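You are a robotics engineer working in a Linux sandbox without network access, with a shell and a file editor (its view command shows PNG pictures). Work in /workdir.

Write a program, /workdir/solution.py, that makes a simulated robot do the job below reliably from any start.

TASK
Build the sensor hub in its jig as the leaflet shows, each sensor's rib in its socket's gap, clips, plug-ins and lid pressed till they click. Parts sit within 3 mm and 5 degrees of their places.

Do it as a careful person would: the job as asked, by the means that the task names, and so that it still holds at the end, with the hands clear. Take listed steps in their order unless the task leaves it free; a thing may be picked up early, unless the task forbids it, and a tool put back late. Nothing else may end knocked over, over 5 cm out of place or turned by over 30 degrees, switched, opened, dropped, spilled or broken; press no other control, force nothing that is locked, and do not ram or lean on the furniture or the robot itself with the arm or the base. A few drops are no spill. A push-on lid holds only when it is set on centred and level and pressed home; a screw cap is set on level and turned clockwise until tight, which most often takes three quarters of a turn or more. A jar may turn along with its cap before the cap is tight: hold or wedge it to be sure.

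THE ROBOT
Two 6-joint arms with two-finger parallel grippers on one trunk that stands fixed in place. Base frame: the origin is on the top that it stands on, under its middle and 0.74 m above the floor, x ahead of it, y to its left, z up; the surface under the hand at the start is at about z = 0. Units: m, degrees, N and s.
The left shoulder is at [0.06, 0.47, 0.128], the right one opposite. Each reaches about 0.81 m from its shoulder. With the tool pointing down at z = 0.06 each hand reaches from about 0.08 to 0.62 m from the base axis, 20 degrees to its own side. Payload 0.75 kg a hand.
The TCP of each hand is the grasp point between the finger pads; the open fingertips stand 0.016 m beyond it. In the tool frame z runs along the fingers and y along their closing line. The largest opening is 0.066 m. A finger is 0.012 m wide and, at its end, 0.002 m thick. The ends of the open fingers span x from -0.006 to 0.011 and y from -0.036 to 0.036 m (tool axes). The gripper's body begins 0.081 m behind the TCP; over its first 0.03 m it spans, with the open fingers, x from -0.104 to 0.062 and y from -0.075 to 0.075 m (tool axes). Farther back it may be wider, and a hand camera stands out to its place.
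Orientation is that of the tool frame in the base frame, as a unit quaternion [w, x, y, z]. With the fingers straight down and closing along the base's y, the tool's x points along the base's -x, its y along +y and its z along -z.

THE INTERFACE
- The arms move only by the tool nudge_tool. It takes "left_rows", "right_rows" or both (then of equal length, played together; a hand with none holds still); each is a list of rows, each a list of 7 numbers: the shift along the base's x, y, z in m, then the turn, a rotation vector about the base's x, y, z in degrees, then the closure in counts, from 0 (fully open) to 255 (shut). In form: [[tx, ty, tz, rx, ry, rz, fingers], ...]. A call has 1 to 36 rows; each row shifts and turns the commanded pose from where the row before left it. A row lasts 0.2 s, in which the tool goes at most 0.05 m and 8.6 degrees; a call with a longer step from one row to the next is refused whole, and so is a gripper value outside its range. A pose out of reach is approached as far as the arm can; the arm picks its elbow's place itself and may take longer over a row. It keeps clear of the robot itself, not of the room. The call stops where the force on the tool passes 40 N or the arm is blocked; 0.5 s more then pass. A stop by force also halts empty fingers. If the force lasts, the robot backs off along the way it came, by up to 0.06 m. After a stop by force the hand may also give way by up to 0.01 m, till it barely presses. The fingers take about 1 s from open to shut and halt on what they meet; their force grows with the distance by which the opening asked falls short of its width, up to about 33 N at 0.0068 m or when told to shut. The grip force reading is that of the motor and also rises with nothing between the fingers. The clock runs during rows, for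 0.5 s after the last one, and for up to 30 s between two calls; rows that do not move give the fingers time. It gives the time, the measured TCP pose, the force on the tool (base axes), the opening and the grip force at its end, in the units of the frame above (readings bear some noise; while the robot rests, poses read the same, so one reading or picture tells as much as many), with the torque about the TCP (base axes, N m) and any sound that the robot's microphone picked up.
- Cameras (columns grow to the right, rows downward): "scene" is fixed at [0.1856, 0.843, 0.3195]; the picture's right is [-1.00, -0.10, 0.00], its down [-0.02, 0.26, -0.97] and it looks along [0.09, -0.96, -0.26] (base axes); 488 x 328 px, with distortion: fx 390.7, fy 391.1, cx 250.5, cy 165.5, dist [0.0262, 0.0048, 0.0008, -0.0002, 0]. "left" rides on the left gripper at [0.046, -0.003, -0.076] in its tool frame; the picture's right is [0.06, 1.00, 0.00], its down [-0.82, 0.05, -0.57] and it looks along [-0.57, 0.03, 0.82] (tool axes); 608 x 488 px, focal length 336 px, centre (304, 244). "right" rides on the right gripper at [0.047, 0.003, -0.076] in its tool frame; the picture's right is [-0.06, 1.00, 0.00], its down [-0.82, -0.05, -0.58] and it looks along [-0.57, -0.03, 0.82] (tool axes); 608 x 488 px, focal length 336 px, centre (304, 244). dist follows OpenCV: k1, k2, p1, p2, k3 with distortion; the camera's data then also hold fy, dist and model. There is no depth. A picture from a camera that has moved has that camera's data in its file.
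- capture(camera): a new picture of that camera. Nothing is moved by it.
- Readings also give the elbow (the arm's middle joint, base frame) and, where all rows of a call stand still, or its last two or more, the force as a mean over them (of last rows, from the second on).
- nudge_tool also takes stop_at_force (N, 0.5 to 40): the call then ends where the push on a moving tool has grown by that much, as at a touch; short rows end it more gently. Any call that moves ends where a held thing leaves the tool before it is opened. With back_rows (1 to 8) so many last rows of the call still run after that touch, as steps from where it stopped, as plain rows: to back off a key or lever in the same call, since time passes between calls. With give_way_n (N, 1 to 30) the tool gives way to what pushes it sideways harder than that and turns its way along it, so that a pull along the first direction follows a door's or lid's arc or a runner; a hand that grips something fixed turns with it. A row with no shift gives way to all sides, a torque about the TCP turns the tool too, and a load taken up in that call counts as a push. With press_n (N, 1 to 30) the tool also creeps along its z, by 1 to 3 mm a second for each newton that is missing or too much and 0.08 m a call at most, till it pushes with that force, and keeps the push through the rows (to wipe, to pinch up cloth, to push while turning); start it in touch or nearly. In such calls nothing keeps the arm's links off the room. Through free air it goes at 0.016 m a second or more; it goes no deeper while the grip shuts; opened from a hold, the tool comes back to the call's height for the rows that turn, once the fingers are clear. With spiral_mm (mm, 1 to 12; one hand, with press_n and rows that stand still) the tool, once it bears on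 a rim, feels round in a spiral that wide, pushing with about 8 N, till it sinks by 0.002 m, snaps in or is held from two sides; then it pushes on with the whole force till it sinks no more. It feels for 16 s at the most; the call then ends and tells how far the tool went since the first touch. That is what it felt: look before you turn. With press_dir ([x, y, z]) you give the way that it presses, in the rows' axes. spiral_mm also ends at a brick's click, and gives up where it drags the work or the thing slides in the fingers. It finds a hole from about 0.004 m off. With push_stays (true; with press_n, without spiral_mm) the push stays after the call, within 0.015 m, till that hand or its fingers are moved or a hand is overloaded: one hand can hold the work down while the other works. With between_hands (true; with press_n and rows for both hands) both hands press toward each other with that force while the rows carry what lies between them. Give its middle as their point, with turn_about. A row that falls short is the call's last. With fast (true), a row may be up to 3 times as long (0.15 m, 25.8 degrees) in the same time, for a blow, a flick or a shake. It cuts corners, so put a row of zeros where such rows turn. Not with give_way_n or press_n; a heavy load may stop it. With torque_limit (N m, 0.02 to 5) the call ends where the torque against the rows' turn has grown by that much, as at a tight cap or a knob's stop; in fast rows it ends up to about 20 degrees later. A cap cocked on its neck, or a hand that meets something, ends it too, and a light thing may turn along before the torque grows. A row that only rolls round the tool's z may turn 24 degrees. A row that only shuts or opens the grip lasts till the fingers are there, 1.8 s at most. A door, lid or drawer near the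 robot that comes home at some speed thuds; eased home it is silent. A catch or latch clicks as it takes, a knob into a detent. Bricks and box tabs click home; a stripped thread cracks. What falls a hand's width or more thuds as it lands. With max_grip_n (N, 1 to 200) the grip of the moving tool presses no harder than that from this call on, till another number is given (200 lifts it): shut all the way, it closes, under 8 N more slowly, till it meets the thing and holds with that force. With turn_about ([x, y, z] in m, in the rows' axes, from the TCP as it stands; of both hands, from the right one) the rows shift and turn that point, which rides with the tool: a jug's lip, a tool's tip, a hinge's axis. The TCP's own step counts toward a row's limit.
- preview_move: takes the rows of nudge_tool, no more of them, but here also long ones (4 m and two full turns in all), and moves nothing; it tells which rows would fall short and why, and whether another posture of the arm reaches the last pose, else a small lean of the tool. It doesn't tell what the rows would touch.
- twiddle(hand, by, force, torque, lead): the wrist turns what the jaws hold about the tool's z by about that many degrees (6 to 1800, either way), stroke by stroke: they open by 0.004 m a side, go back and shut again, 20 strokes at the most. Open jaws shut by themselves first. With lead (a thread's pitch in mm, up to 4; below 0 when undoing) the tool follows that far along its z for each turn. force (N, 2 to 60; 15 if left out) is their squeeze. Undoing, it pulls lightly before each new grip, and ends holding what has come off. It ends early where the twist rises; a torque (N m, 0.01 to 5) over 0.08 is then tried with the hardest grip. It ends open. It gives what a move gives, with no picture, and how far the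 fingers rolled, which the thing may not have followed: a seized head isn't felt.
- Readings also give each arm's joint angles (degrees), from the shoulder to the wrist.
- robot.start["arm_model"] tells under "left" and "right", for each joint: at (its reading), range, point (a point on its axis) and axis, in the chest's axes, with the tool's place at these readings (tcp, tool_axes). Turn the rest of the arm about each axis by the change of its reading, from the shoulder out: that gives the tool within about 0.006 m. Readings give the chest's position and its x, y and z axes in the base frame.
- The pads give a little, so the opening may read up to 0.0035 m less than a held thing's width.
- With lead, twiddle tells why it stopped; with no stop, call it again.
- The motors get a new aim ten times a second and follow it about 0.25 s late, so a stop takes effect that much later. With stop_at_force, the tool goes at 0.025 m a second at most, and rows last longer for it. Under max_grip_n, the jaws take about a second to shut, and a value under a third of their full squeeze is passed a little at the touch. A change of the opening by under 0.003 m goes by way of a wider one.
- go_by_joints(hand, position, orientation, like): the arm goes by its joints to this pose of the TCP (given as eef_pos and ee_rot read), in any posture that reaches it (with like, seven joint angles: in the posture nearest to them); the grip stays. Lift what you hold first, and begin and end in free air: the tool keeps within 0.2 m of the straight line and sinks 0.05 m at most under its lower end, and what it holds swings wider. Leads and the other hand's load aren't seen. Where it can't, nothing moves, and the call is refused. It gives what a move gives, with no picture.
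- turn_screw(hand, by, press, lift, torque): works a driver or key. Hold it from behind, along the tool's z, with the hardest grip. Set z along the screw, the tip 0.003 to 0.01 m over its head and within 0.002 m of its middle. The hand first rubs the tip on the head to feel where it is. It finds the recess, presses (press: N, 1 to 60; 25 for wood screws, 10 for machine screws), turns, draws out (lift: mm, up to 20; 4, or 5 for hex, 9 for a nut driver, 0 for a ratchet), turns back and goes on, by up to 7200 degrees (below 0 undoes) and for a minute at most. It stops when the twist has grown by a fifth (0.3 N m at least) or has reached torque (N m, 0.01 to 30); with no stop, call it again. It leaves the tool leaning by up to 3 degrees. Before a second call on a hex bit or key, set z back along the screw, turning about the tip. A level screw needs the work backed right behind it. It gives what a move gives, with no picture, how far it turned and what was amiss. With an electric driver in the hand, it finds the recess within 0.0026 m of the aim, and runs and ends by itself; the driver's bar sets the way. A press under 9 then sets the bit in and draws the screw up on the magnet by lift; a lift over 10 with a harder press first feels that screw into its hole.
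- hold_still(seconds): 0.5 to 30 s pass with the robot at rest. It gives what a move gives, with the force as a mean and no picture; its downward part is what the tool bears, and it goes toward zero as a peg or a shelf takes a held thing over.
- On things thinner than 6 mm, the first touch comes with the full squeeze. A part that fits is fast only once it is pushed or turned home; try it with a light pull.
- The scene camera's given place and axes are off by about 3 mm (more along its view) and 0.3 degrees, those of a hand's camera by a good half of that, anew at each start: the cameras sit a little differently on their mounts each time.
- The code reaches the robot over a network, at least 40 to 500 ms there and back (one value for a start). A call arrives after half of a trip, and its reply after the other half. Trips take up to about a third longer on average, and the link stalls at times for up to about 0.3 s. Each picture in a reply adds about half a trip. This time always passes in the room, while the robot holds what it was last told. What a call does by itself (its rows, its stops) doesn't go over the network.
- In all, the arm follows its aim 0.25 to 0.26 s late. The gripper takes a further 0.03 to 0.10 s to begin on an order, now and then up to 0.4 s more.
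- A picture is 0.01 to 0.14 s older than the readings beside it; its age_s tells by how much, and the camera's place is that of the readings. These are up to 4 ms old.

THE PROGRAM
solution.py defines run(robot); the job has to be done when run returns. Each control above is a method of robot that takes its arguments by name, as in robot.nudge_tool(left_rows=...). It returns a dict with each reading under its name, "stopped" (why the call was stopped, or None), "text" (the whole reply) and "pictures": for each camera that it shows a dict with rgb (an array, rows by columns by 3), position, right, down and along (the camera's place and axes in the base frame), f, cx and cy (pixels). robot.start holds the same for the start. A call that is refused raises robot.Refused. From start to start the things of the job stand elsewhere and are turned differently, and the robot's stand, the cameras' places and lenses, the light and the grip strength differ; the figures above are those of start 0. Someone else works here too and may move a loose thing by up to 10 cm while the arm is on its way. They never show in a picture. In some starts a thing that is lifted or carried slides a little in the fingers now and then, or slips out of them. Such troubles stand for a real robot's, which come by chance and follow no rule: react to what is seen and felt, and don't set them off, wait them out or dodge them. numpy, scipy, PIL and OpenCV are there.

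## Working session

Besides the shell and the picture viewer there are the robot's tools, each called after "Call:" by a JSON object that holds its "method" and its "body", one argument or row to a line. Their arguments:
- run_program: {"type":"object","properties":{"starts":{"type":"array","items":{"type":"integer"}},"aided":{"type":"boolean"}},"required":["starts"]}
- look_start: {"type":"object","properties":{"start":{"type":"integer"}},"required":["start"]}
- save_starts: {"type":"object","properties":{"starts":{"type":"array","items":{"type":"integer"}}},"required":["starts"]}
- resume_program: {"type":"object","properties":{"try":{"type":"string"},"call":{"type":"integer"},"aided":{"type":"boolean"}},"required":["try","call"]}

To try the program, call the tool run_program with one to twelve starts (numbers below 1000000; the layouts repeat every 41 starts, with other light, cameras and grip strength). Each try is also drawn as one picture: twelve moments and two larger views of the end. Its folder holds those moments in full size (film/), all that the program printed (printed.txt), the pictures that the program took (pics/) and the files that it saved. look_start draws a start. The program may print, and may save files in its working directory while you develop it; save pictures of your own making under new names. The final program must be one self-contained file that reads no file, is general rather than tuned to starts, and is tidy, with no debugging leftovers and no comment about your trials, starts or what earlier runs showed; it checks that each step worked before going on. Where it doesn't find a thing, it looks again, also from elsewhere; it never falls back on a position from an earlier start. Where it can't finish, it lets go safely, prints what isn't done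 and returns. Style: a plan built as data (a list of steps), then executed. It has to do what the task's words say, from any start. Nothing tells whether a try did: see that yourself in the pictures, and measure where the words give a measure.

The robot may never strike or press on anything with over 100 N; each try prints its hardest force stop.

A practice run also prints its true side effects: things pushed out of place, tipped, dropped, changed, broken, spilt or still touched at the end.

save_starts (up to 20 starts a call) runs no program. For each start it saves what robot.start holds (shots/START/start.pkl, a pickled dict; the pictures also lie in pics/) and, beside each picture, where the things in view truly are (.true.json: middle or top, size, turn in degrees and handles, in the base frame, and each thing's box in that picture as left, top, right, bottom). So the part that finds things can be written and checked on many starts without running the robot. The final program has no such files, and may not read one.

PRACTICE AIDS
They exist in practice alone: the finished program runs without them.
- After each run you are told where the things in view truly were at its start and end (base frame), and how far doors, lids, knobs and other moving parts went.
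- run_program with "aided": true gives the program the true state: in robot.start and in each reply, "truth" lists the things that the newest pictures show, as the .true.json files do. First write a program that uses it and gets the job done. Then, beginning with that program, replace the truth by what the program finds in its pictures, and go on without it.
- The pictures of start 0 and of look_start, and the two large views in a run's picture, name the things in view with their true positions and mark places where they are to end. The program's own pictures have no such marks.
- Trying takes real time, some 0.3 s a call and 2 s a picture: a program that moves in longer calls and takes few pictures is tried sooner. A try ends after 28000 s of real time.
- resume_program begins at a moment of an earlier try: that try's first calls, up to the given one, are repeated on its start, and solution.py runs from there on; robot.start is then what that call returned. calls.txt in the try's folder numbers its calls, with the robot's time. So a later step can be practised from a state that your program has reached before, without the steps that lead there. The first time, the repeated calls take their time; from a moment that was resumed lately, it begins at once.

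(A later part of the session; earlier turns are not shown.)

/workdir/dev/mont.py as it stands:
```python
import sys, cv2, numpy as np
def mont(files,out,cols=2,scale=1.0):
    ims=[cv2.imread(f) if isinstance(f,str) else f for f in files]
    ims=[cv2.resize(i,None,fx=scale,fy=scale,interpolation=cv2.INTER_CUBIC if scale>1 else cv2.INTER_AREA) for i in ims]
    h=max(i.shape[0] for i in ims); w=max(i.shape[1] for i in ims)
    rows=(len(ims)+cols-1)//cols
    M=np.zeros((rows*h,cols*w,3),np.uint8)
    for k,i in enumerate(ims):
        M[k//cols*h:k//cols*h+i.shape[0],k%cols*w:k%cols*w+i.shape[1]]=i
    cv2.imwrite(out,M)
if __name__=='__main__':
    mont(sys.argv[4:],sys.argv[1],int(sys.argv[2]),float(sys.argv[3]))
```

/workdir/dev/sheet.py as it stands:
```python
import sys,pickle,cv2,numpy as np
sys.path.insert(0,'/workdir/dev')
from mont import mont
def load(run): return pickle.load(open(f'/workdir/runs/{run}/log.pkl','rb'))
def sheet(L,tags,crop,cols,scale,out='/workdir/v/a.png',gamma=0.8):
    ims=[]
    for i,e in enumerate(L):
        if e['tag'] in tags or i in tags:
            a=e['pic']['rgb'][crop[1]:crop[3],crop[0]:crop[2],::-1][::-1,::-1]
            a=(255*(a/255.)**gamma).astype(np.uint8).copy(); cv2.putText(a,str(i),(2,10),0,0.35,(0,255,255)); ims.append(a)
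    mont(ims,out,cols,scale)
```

View /workdir/v/a.png

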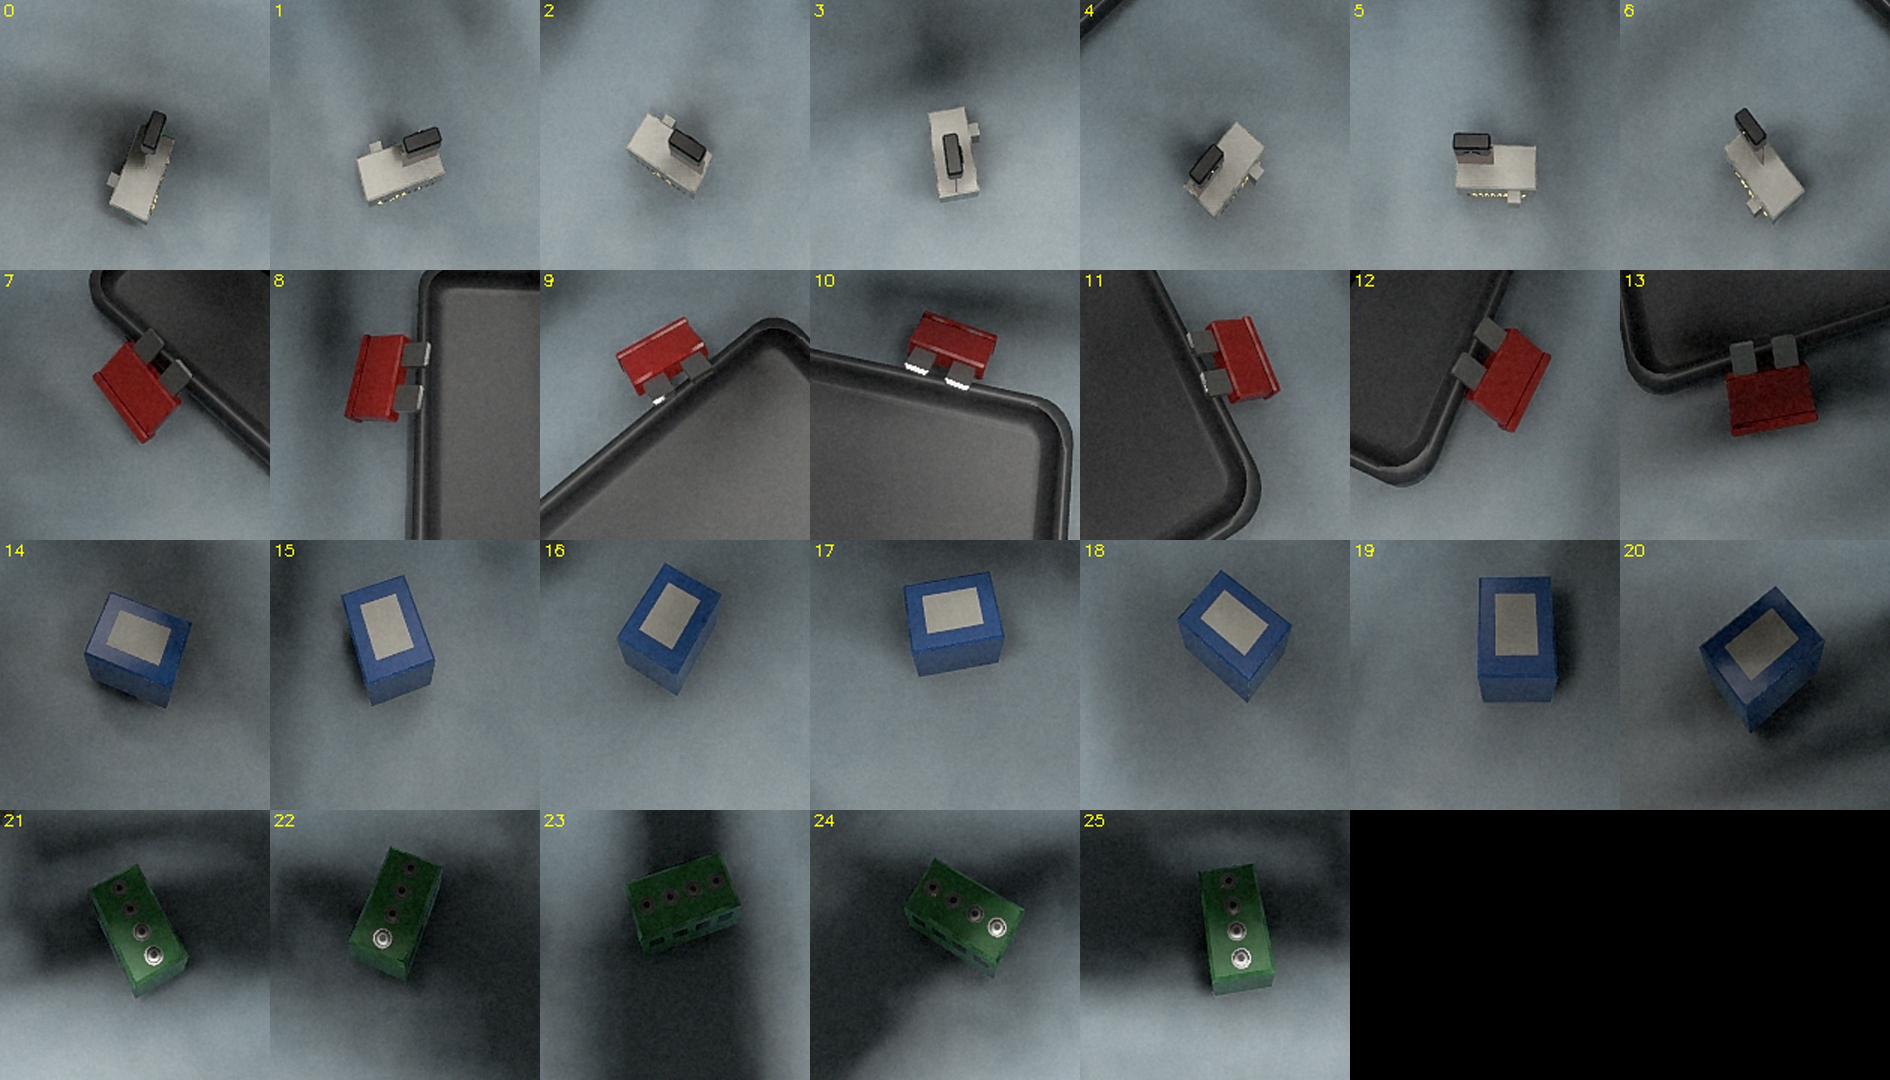

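```bash
cd /workdir; python3 -c "
from dev.sheet import *
L=load('006_start2'); print([(i,e['tag']) for i,e in enumerate(L)])
M=load('006_start1'); print([(i,e['tag']) for i,e in enumerate(M)][26:])
sheet([L[1],L[3],L[5],L[7],L[10],M[28],M[33],M[36],M[41]],range(9),(0,0,608,400),3,1.05)"
```

```text
[(0, 'board'), (1, 'board'), (2, 'board'), (3, 'board'), (4, 'board'), (5, 'spacer'), (6, 'spacer'), (7, 'clip'), (8, 'clip'), (9, 'jig'), (10, 'jig'), (11, 'jig')]
[(26, 'lid'), (27, 'lid'), (28, 'lid'), (29, 'lid'), (30, 'lid'), (31, 'jig'), (32, 'jig'), (33, 'jig'), (34, 'jig'), (35, 'jig'), (36, 'jig'), (37, 'jig'), (38, 'grip'), (39, 'grip'), (40, 'grip'), (41, 'grip')]
```

View /workdir/v/a.png

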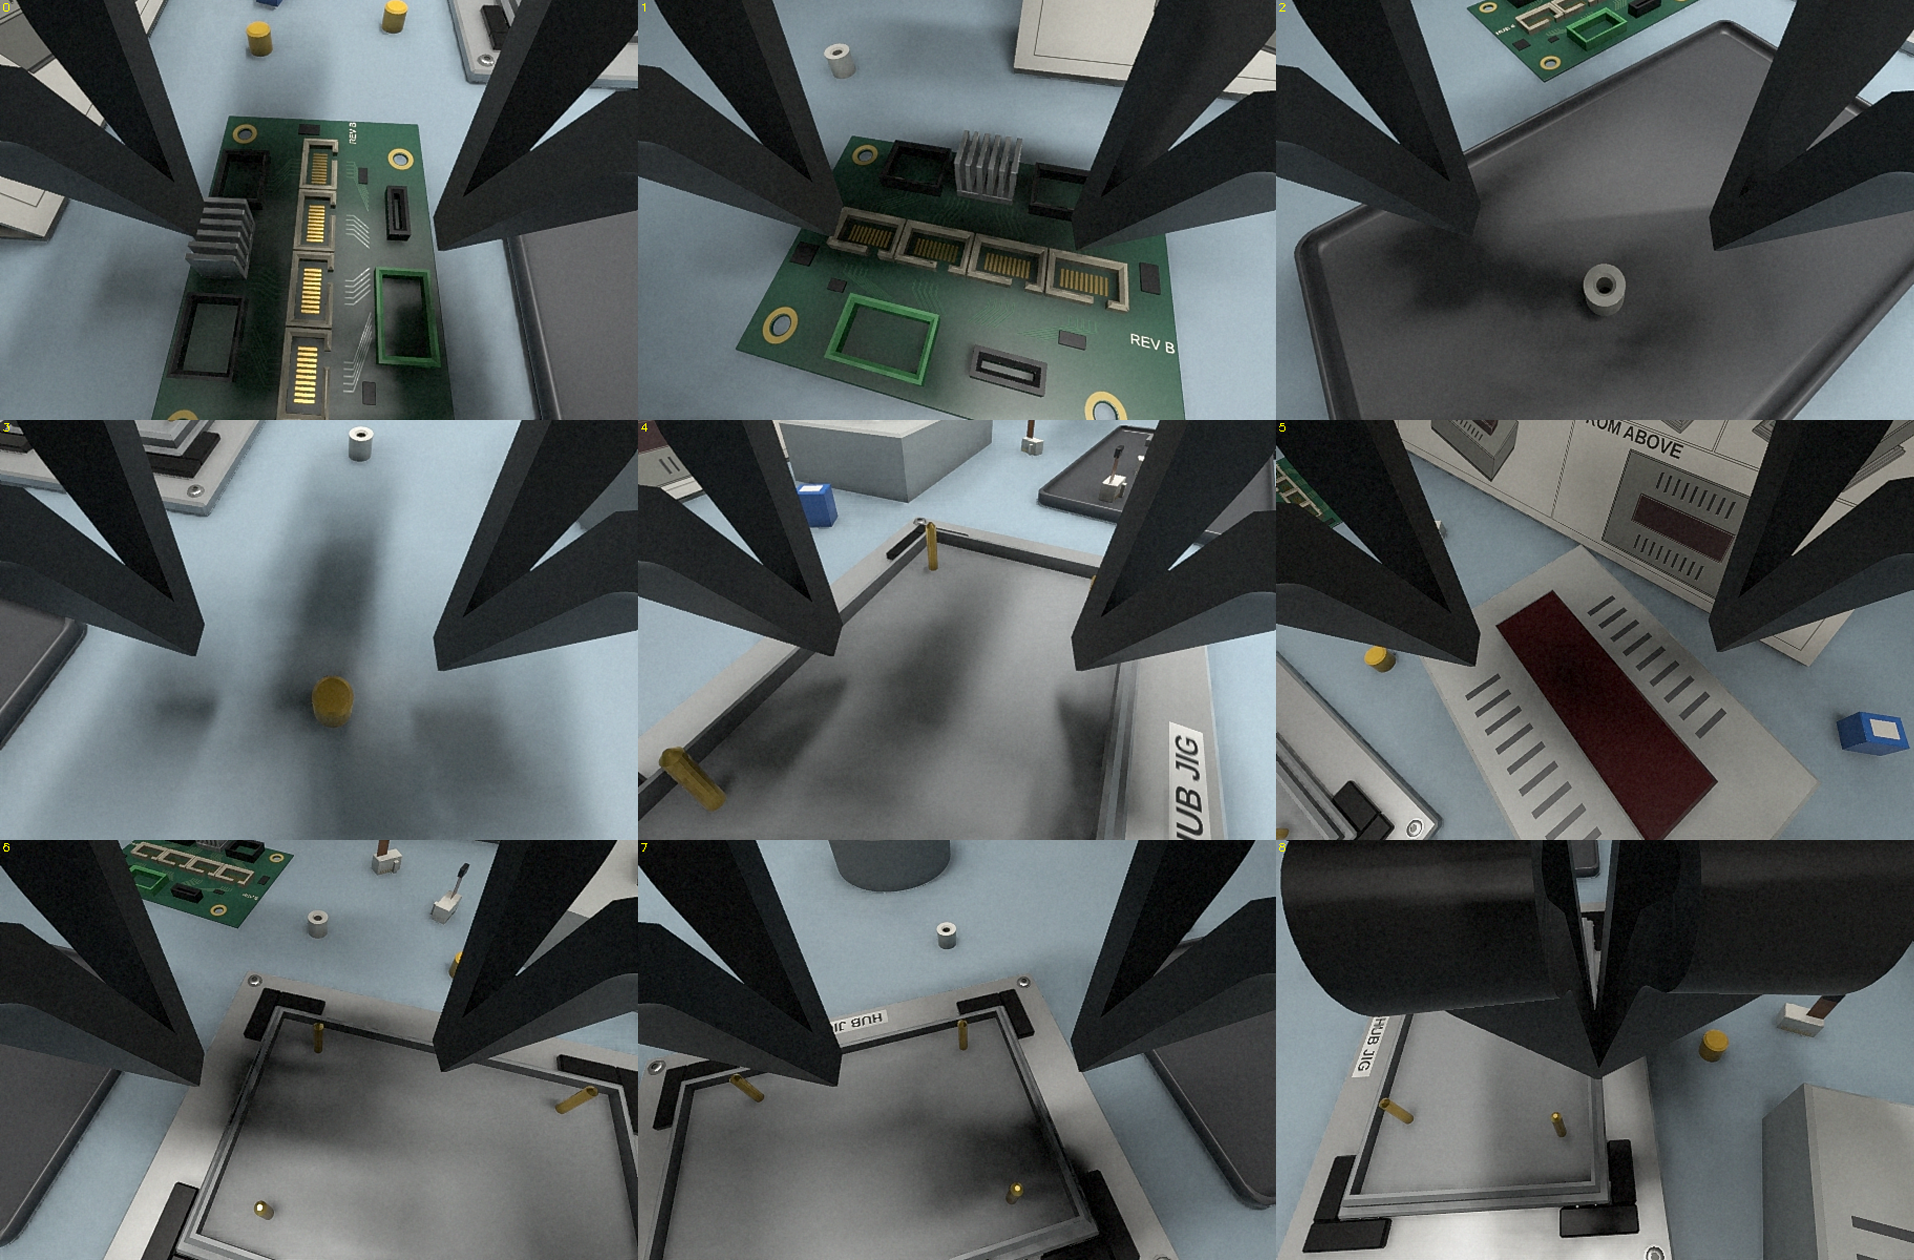

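```bash
cd /workdir; cat >> dev/sheet.py <<'E'
def zoom(rgb,crop,scale,out='/workdir/v/a.png',gamma=0.7,tick=20):
    a=rgb[crop[1]:crop[3],crop[0]:crop[2],::-1]
    a=(255*(a/255.)**gamma).astype(np.uint8)
    a=cv2.resize(a,None,fx=scale,fy=scale,interpolation=cv2.INTER_CUBIC)
    for x in range(-(-crop[0]//tick)*tick,crop[2],tick):
        u=int((x-crop[0]+.5)*scale); cv2.line(a,(u,0),(u,6),(0,255,255)); cv2.putText(a,str(x),(u-10,18),0,0.35,(0,255,255))
    for y in range(-(-crop[1]//tick)*tick,crop[3],tick):
        u=int((y-crop[1]+.5)*scale); cv2.line(a,(0,u),(6,u),(0,255,255)); cv2.putText(a,str(y),(8,u+4),0,0.35,(0,255,255))
    if out: cv2.imwrite(out,a)
    return a
E
python3 -c "
from dev.sheet import *
L=load('006_start2'); M=load('006_start1')
zoom(L[3]['pic']['rgb'],(70,0,530,290),4)
import pickle
mont([zoom(M[i]['pic']['rgb'],(0,0,608,330),1.6,None) for i in (31,32,34,35)],'v/b.png',2)
"
```

```text
(no output)
```

View /workdir/v/a.png

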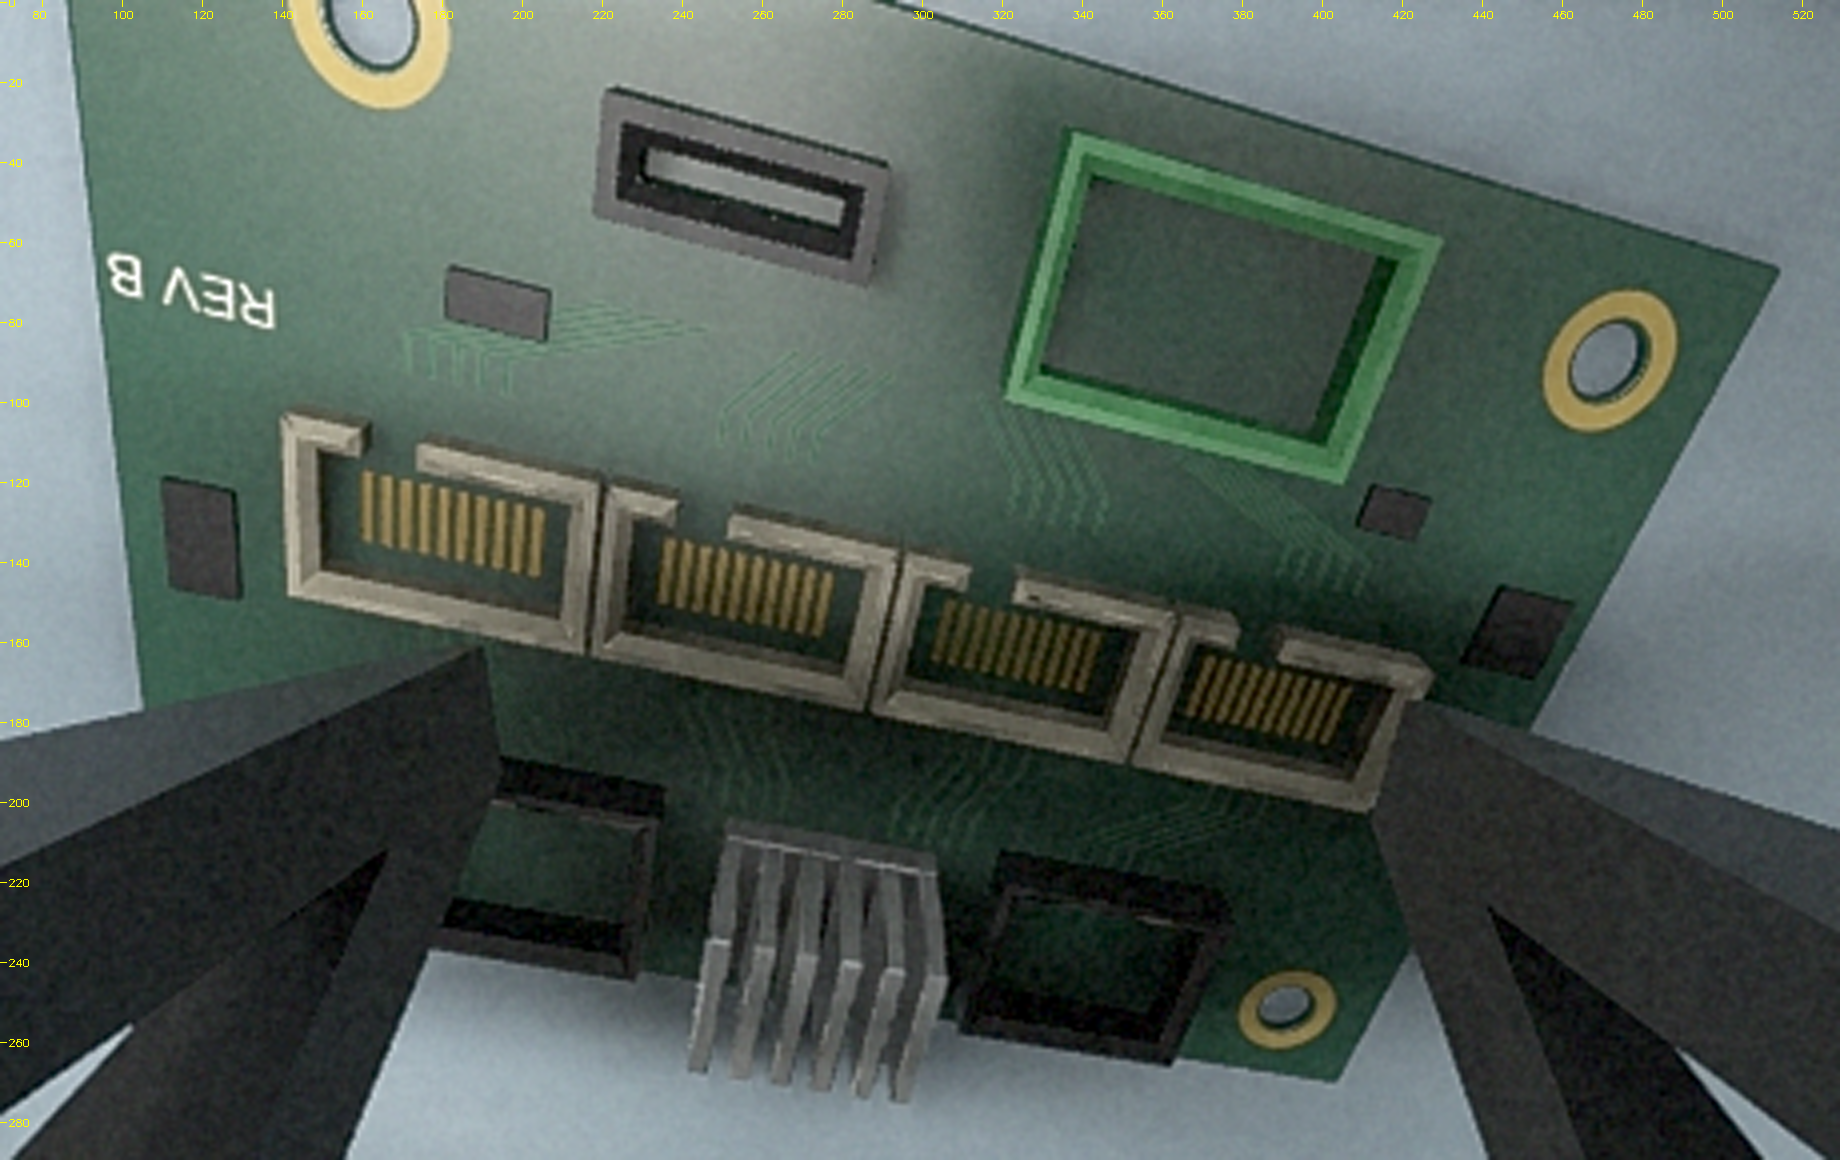

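View /workdir/v/b.png

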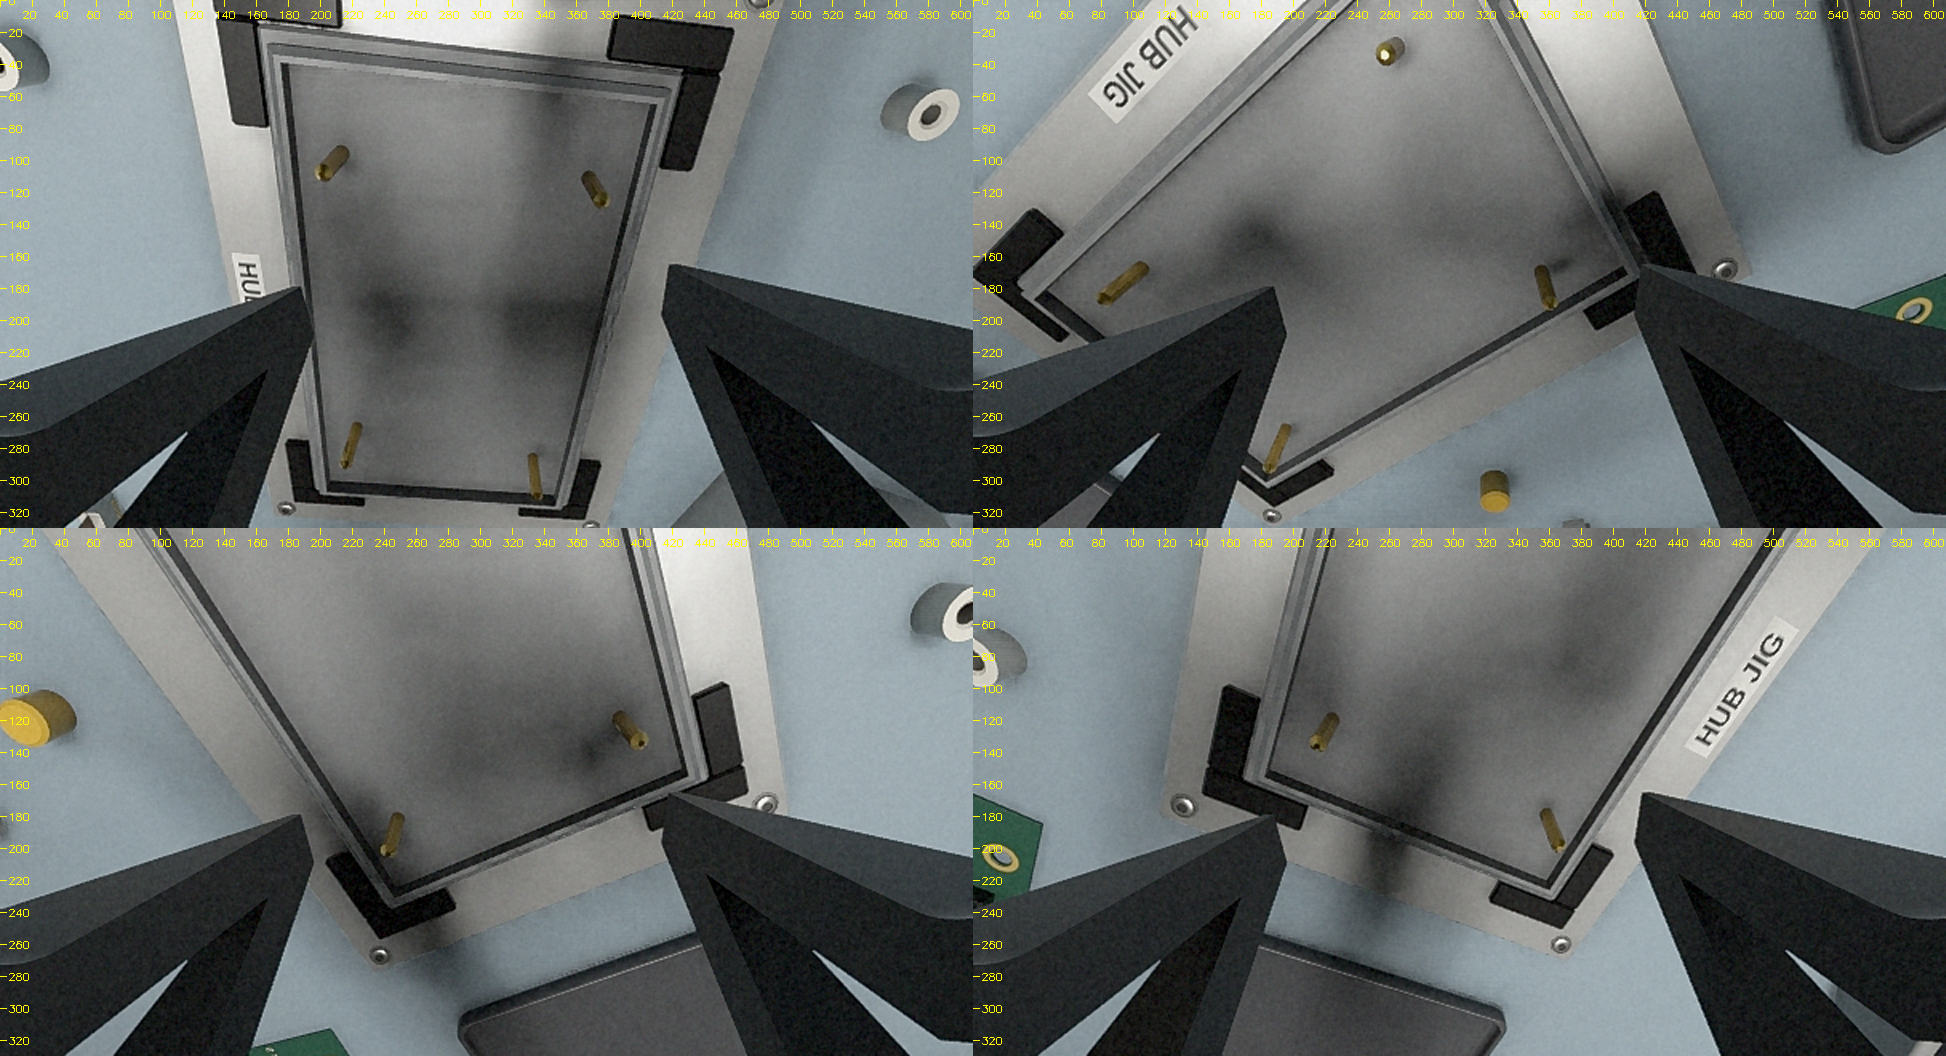

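```bash
cd /workdir; python3 -c "
from dev.sheet import *
L=load('006_start2'); M=load('006_start1')
a=zoom(M[38]['pic']['rgb'],(200,0,600,200),2.4,None)
b=zoom(L[9]['pic']['rgb'],(0,0,608,400),1.4,None)
c=zoom(M[39]['pic']['rgb'],(0,100,608,488),1.4,None,0.45)
d=zoom(M[40]['pic']['rgb'],(0,100,608,488),1.4,None,0.45)
mont([a,b,c,d],'v/b.png',2)
print([M[i]['state']['right_opening'] for i in (38,39,40,41)])
"
```

```text
[0.0659, 0.04, 0.0141, 0.0]
```

View /workdir/v/b.png

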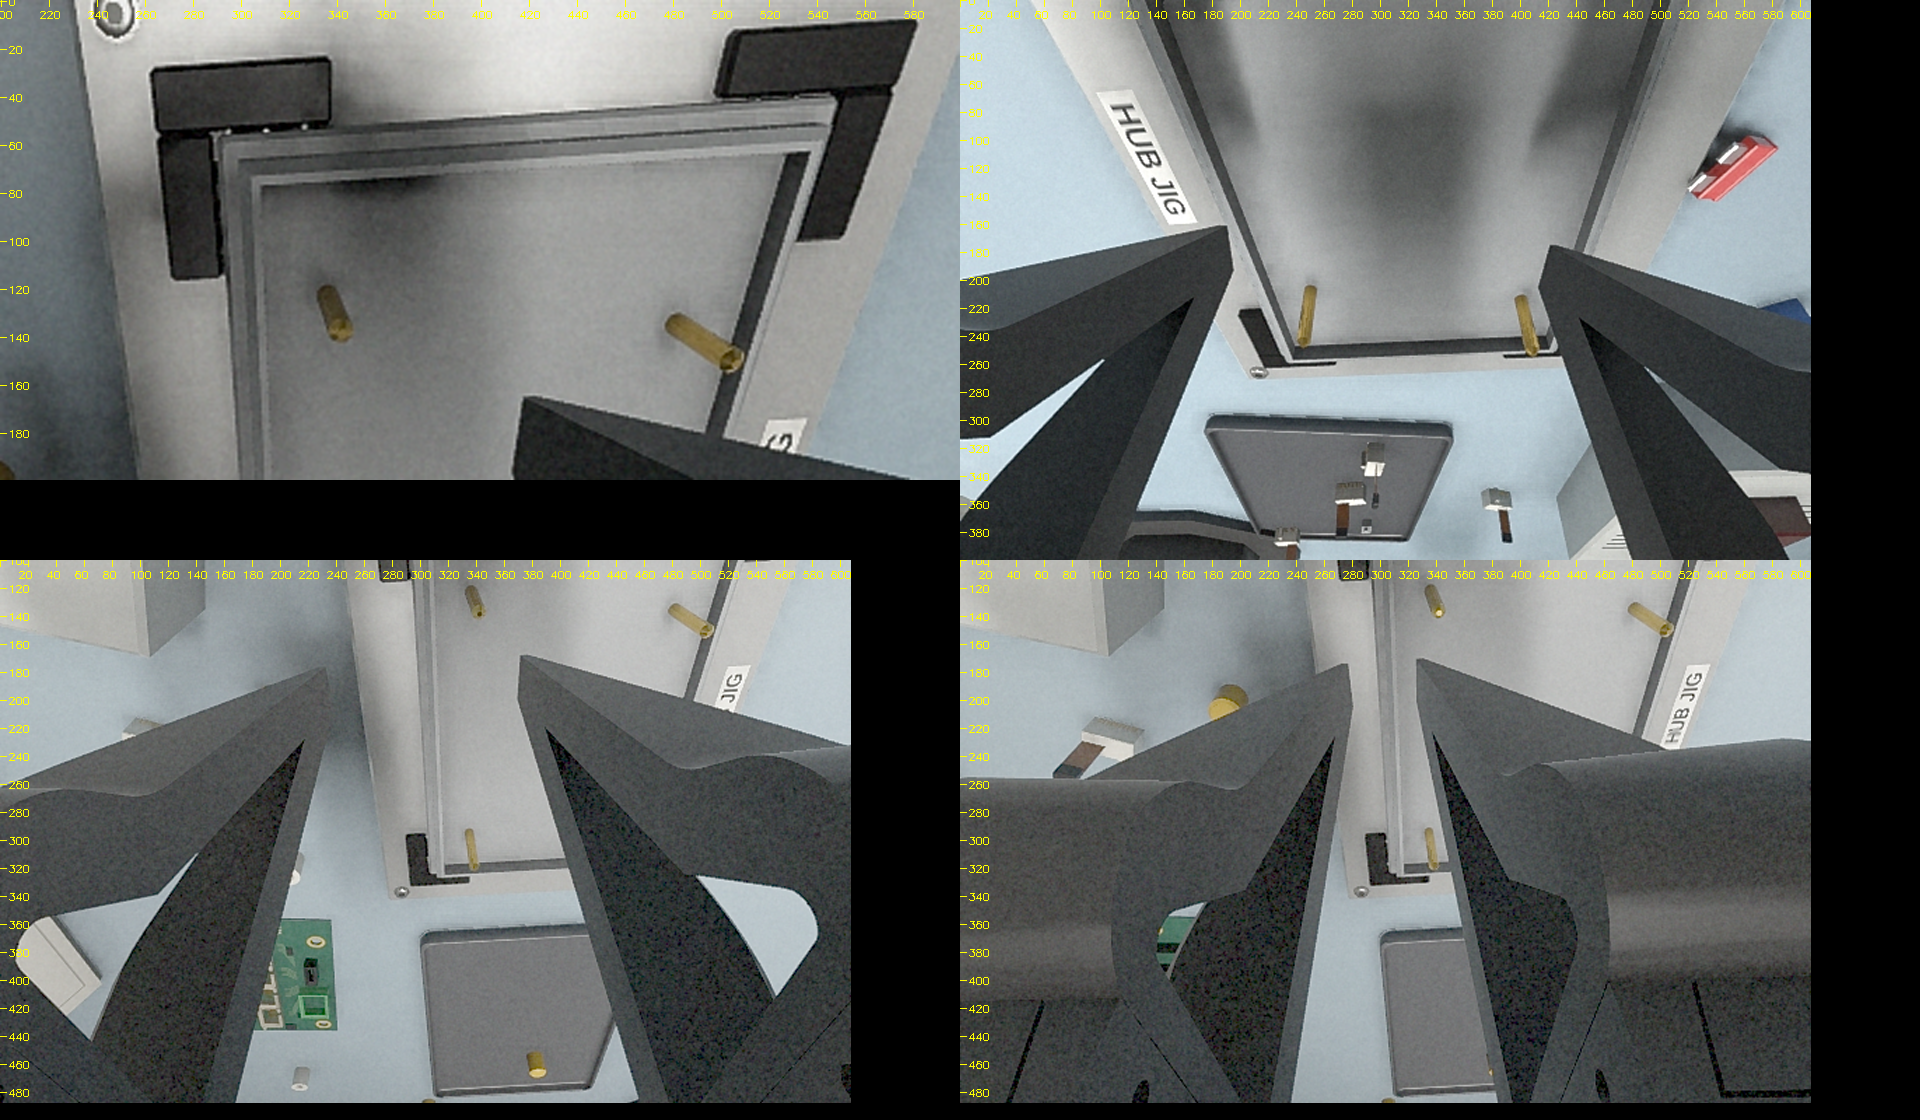

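```bash
cd /workdir; cat > dev/rough.py <<'E'
import sys; sys.path.insert(0,'/workdir/dev')
from sheet import *; from kin import *
from scipy.optimize import least_squares
np.set_printoptions(suppress=True,precision=1,linewidth=150)
L=load('006_start2'); M=load('006_start1')
def cam(e,c,yaw):
    p=e['pic']; R=np.array([p['right'],p['down'],p['along']]).T; Ro=rz(np.radians(yaw))
    return Ro.T@R, Ro.T@(p['position']-c)*1e3
def ray(R,u): return R@np.array([(u[0]-303.5)/336.3,(u[1]-243.5)/336.3,1])
def un(R,t,u,z): d=ray(R,u); return t+d*(z-t[2])/d[2]
R0,t0=cam(L[3],np.array([.45,.16,0]),-90)
Z=lambda u:(u[0]/4+69.5,u[1]/4-.5)
def res(x):
    R=Rot.from_rotvec(x[:3]).as_matrix()@R0; t=t0+x[3:]; f=lambda u:un(R,t,Z(u),1.6)
    return np.r_[f((1779,270))[:2]-(-67,-46),f((1337,1081))[:2]-(-67,46),f((68,0))[0]-67,f((143,705))[0]-67,f((868,0))[1]+46,f((429,952))[1]-46,x[:3]*.01]
x=least_squares(res,np.zeros(6)).x; print(np.degrees(x[:3]),x[3:],res(x))
R=Rot.from_rotvec(x[:3]).as_matrix()@R0; t=t0+x[3:]; print(t)
for n,z,us in [('holes',1.6,[(1608,360),(1287,1008),(370,20)]),('ring',1.6,[(1542,370),(1677,345),(1567,366),(1651,350)]),('fuse',9,[(603,92),(887,165),(870,286),(593,213),(622,120),(865,185),(855,263),(615,198)]),('fusein',1.6,[(648,147),(843,229)]),
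 ('green',7,[(1068,131),(1443,241),(1343,483),(1003,399),(1092,174),(1400,262),(1328,446),(1040,372)]),
 ('sens',6,[(282,417),(288,595),(585,653),(600,484),(606,487),(591,655),(866,710),(1127,763),(1370,812),(1432,672),(361,430),(416,444),(320,449),(320,570),(572,500)]),
 ('relay',8,[(995,882),(1234,919),(1172,1065),(957,1031),(660,815),(636,980)]),('sink',24,[(710,940),(947,976),(909,1102),(688,1071)]),('sinkb',1.6,[(728,822),(935,855)]),
 ('chips',2.8,[(449,267),(548,341),(161,481),(240,598),(1373,487),(1415,540),(1503,589),(1535,679)])]:
    print(n,*[un(R,t,Z(u),z)[:2] for u in us])
# jig, by triangulation
obs={31:{'l+-':(326,495),'l++':(537,503),'l--':(273,57),'l-+':(668,100),'s--':(339,155),'s-+':(590,179),'s+-':(355,427),'s++':(533,457),'t--':(323,173),'t-+':(602,200),'t+-':(345,464),'t++':(538,495)}}
for i in (31,38):
    print(cam(M[i],np.array([.245,0,0]),-90)[1])
E
python3 dev/rough.py; python3 -c "
from dev.sheet import *
M=load('006_start1')
zoom(M[31]['pic']['rgb'],(90,0,500,345),3.2,gamma=.6)
for e in M:
  for t in e['truth'] or []: 
    if 'base' in t['name']: print(t)
"
```

```text
[ 0.8  4.2 -1.2] [ 8.1  1.2 -3. ] [-0.  -0.2  0.2  0.1 -0.  -0.1 -0.   0.1  0.   0.  -0. ]
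[ 17.2 -46.  123.2]
holes [-56.1 -36.4] [-56.   36.5] [ 46.8 -36.4]
ring [-50.6 -34.4] [-61.6 -38.9] [-52.7 -35.2] [-59.5 -38. ]
fuse [ 29.5 -36.5] [  9.1 -36.8] [  8.7 -28.7] [ 29.5 -28.9] [ 28.  -35.2] [ 10.4 -35.2] [ 10.1 -30. ] [ 28.  -30.2]
fusein [ 26.6 -33.2] [ 11.1 -31.1]
green [ -3.6 -41.9] [-34.9 -41.7] [-34.8 -22.6] [ -3.9 -22.7] [ -6.2 -39.6] [-32.1 -39.6] [-32.2 -25.2] [ -6.3 -25.4]
sens [52.4 -8.4] [52.4  6.6] [27.3  6.8] [27.4 -8.5] [26.9 -8.4] [26.7  6.8] [1.2 7.1] [-25.2   7.5] [-51.9   7.9] [-51.3  -7.7] [46.4 -8.7] [42.1 -8.5] [49.6 -6.5] [49.7  3.8] [29.5 -6.7]
relay [-15.3  22.2] [-41.7  21.9] [-42.   42.3] [-16.3  41.8] [18.7 21. ] [18.7 41.1]
sink [12.6 23.4] [-9.2 23.5] [-9.2 39.2] [12.5 38.9]
sinkb [11.9 24.2] [-10.   23.9]
chips [ 40.6 -21.7] [ 32.8 -18. ] [63.1  0.1] [57.4  9.2] [-39.5 -22. ] [-45.5 -18.4] [-56.1 -15.9] [-63.9  -8.1]
[-44.2   1.1 182. ]
[152.1  54.6 180.8]
```

View /workdir/v/a.png

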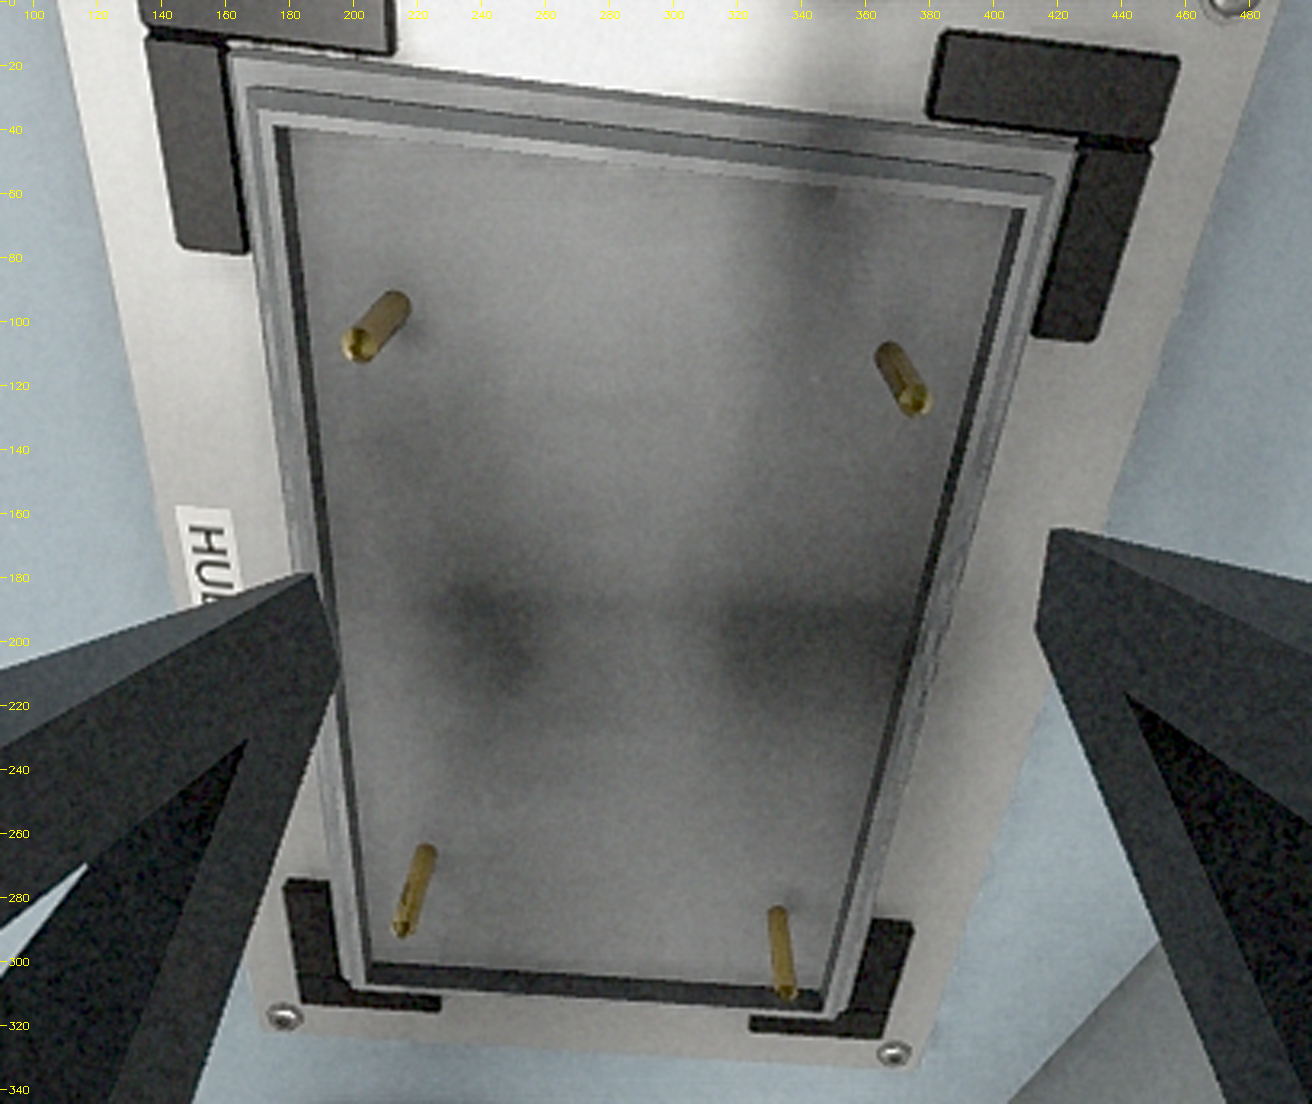

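```bash
cd /workdir; cat >> dev/rough.py <<'E'
print('JIG')
R0,t0=cam(M[31],np.array([.245,0,0]),-90)
Z=lambda u:(u[0]/3.2+89.5,u[1]/3.2-.5)
S=[(-56,-36),(-56,36),(46,-36),(56,36)]
def res(x):
    R=Rot.from_rotvec(x[:3]).as_matrix()@R0; t=t0+x[3:6]; f=lambda u,z:un(R,t,Z(u),z)[:2]
    return np.concatenate([f(u,x[6])-s for u,s in zip([(395,303),(888,353),(427,850),(778,912)],S)]+[f(u,38)-s for u,s in zip([(357,345),(915,400),(401,932),(788,995)],S)]+[f((231,58),x[7])-(-85,-56),f((1077,150),x[7])-(-85,56)])
x=least_squares(res,np.r_[np.zeros(6),11,13]).x; print(np.degrees(x[:3]),x[3:],res(x))
R=Rot.from_rotvec(x[:3]).as_matrix()@R0; t=t0+x[3:6]
for n,z,us in [('lipb',12,[(248,88),(1053,177)]),('lipo',19,[(258,110),(1037,195),(836,1019),(356,987)]),('lipi',19,[(273,127),(1026,211),(823,1012),(364,982)]),('floor',11,[(289,129),(1011,209),(822,989),(372,961)]),
 ('blk',13,[(941,33),(1179,60),(1158,140),(927,118),(1079,150),(1152,152),(1097,342),(1032,336),(146,40),(179,248),(247,254),(283,880),(301,1003),(441,1011),(914,922),(883,1038),(749,1030)]),
 ('plate',8,[(261,1029),(921,1069),(62,0),(1277,20)]),('screw',9,[(284,1017),(893,1053)]),('label',8,[(176,505),(230,510)])]:
    print(n,*[un(R,t,Z(u),z)[:2] for u in us])
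E
python3 dev/rough.py | sed -n '/JIG/,$p'
```

```text
JIG
[-0.7  0.7  0.9] [-49.5   0.5   0.3  14.4  15. ] [-0.4 -0.5 -0.3  0.3 -0.  -0.2 -0.   0.1 -0.1 -0.3 -0.1  0.1  0.  -0.4 -0.2  0.3  0.8  0.4  0.4  0.2]
lipb [-80.9 -54.9] [-81.   54.8]
lipo [-79.1 -51.6] [-79.2  51.1] [81.9 52.5] [ 81.5 -51.9]
lipi [-77.4 -49.9] [-77.2  50.2] [80.  49.3] [ 79.8 -50. ]
floor [-76.6 -50.3] [-76.4  50.4] [81.1 50.1] [ 81.5 -50.3]
blk [-95.6  35.3] [-95.7  67. ] [-86.7  67.4] [-86.2  35.6] [-84.5  57.1] [-85.2  67.1] [-60.5  67.4] [-60.4  57.5] [-85.1 -67. ] [-60.5 -67. ] [-60.7 -57.5] [ 57.8 -66.2] [ 94.2 -66.5] [ 94.  -35.3] [57.3 65.6] [93.7 66.4] [93.9 35. ]
plate [109.6 -78.9] [109.4  79.8] [-88.2 -79.1] [-101.3   80.3]
screw [103.8 -72.6] [103.2  71.3]
label [-19.6 -76.3] [-19.6 -67.4]
```

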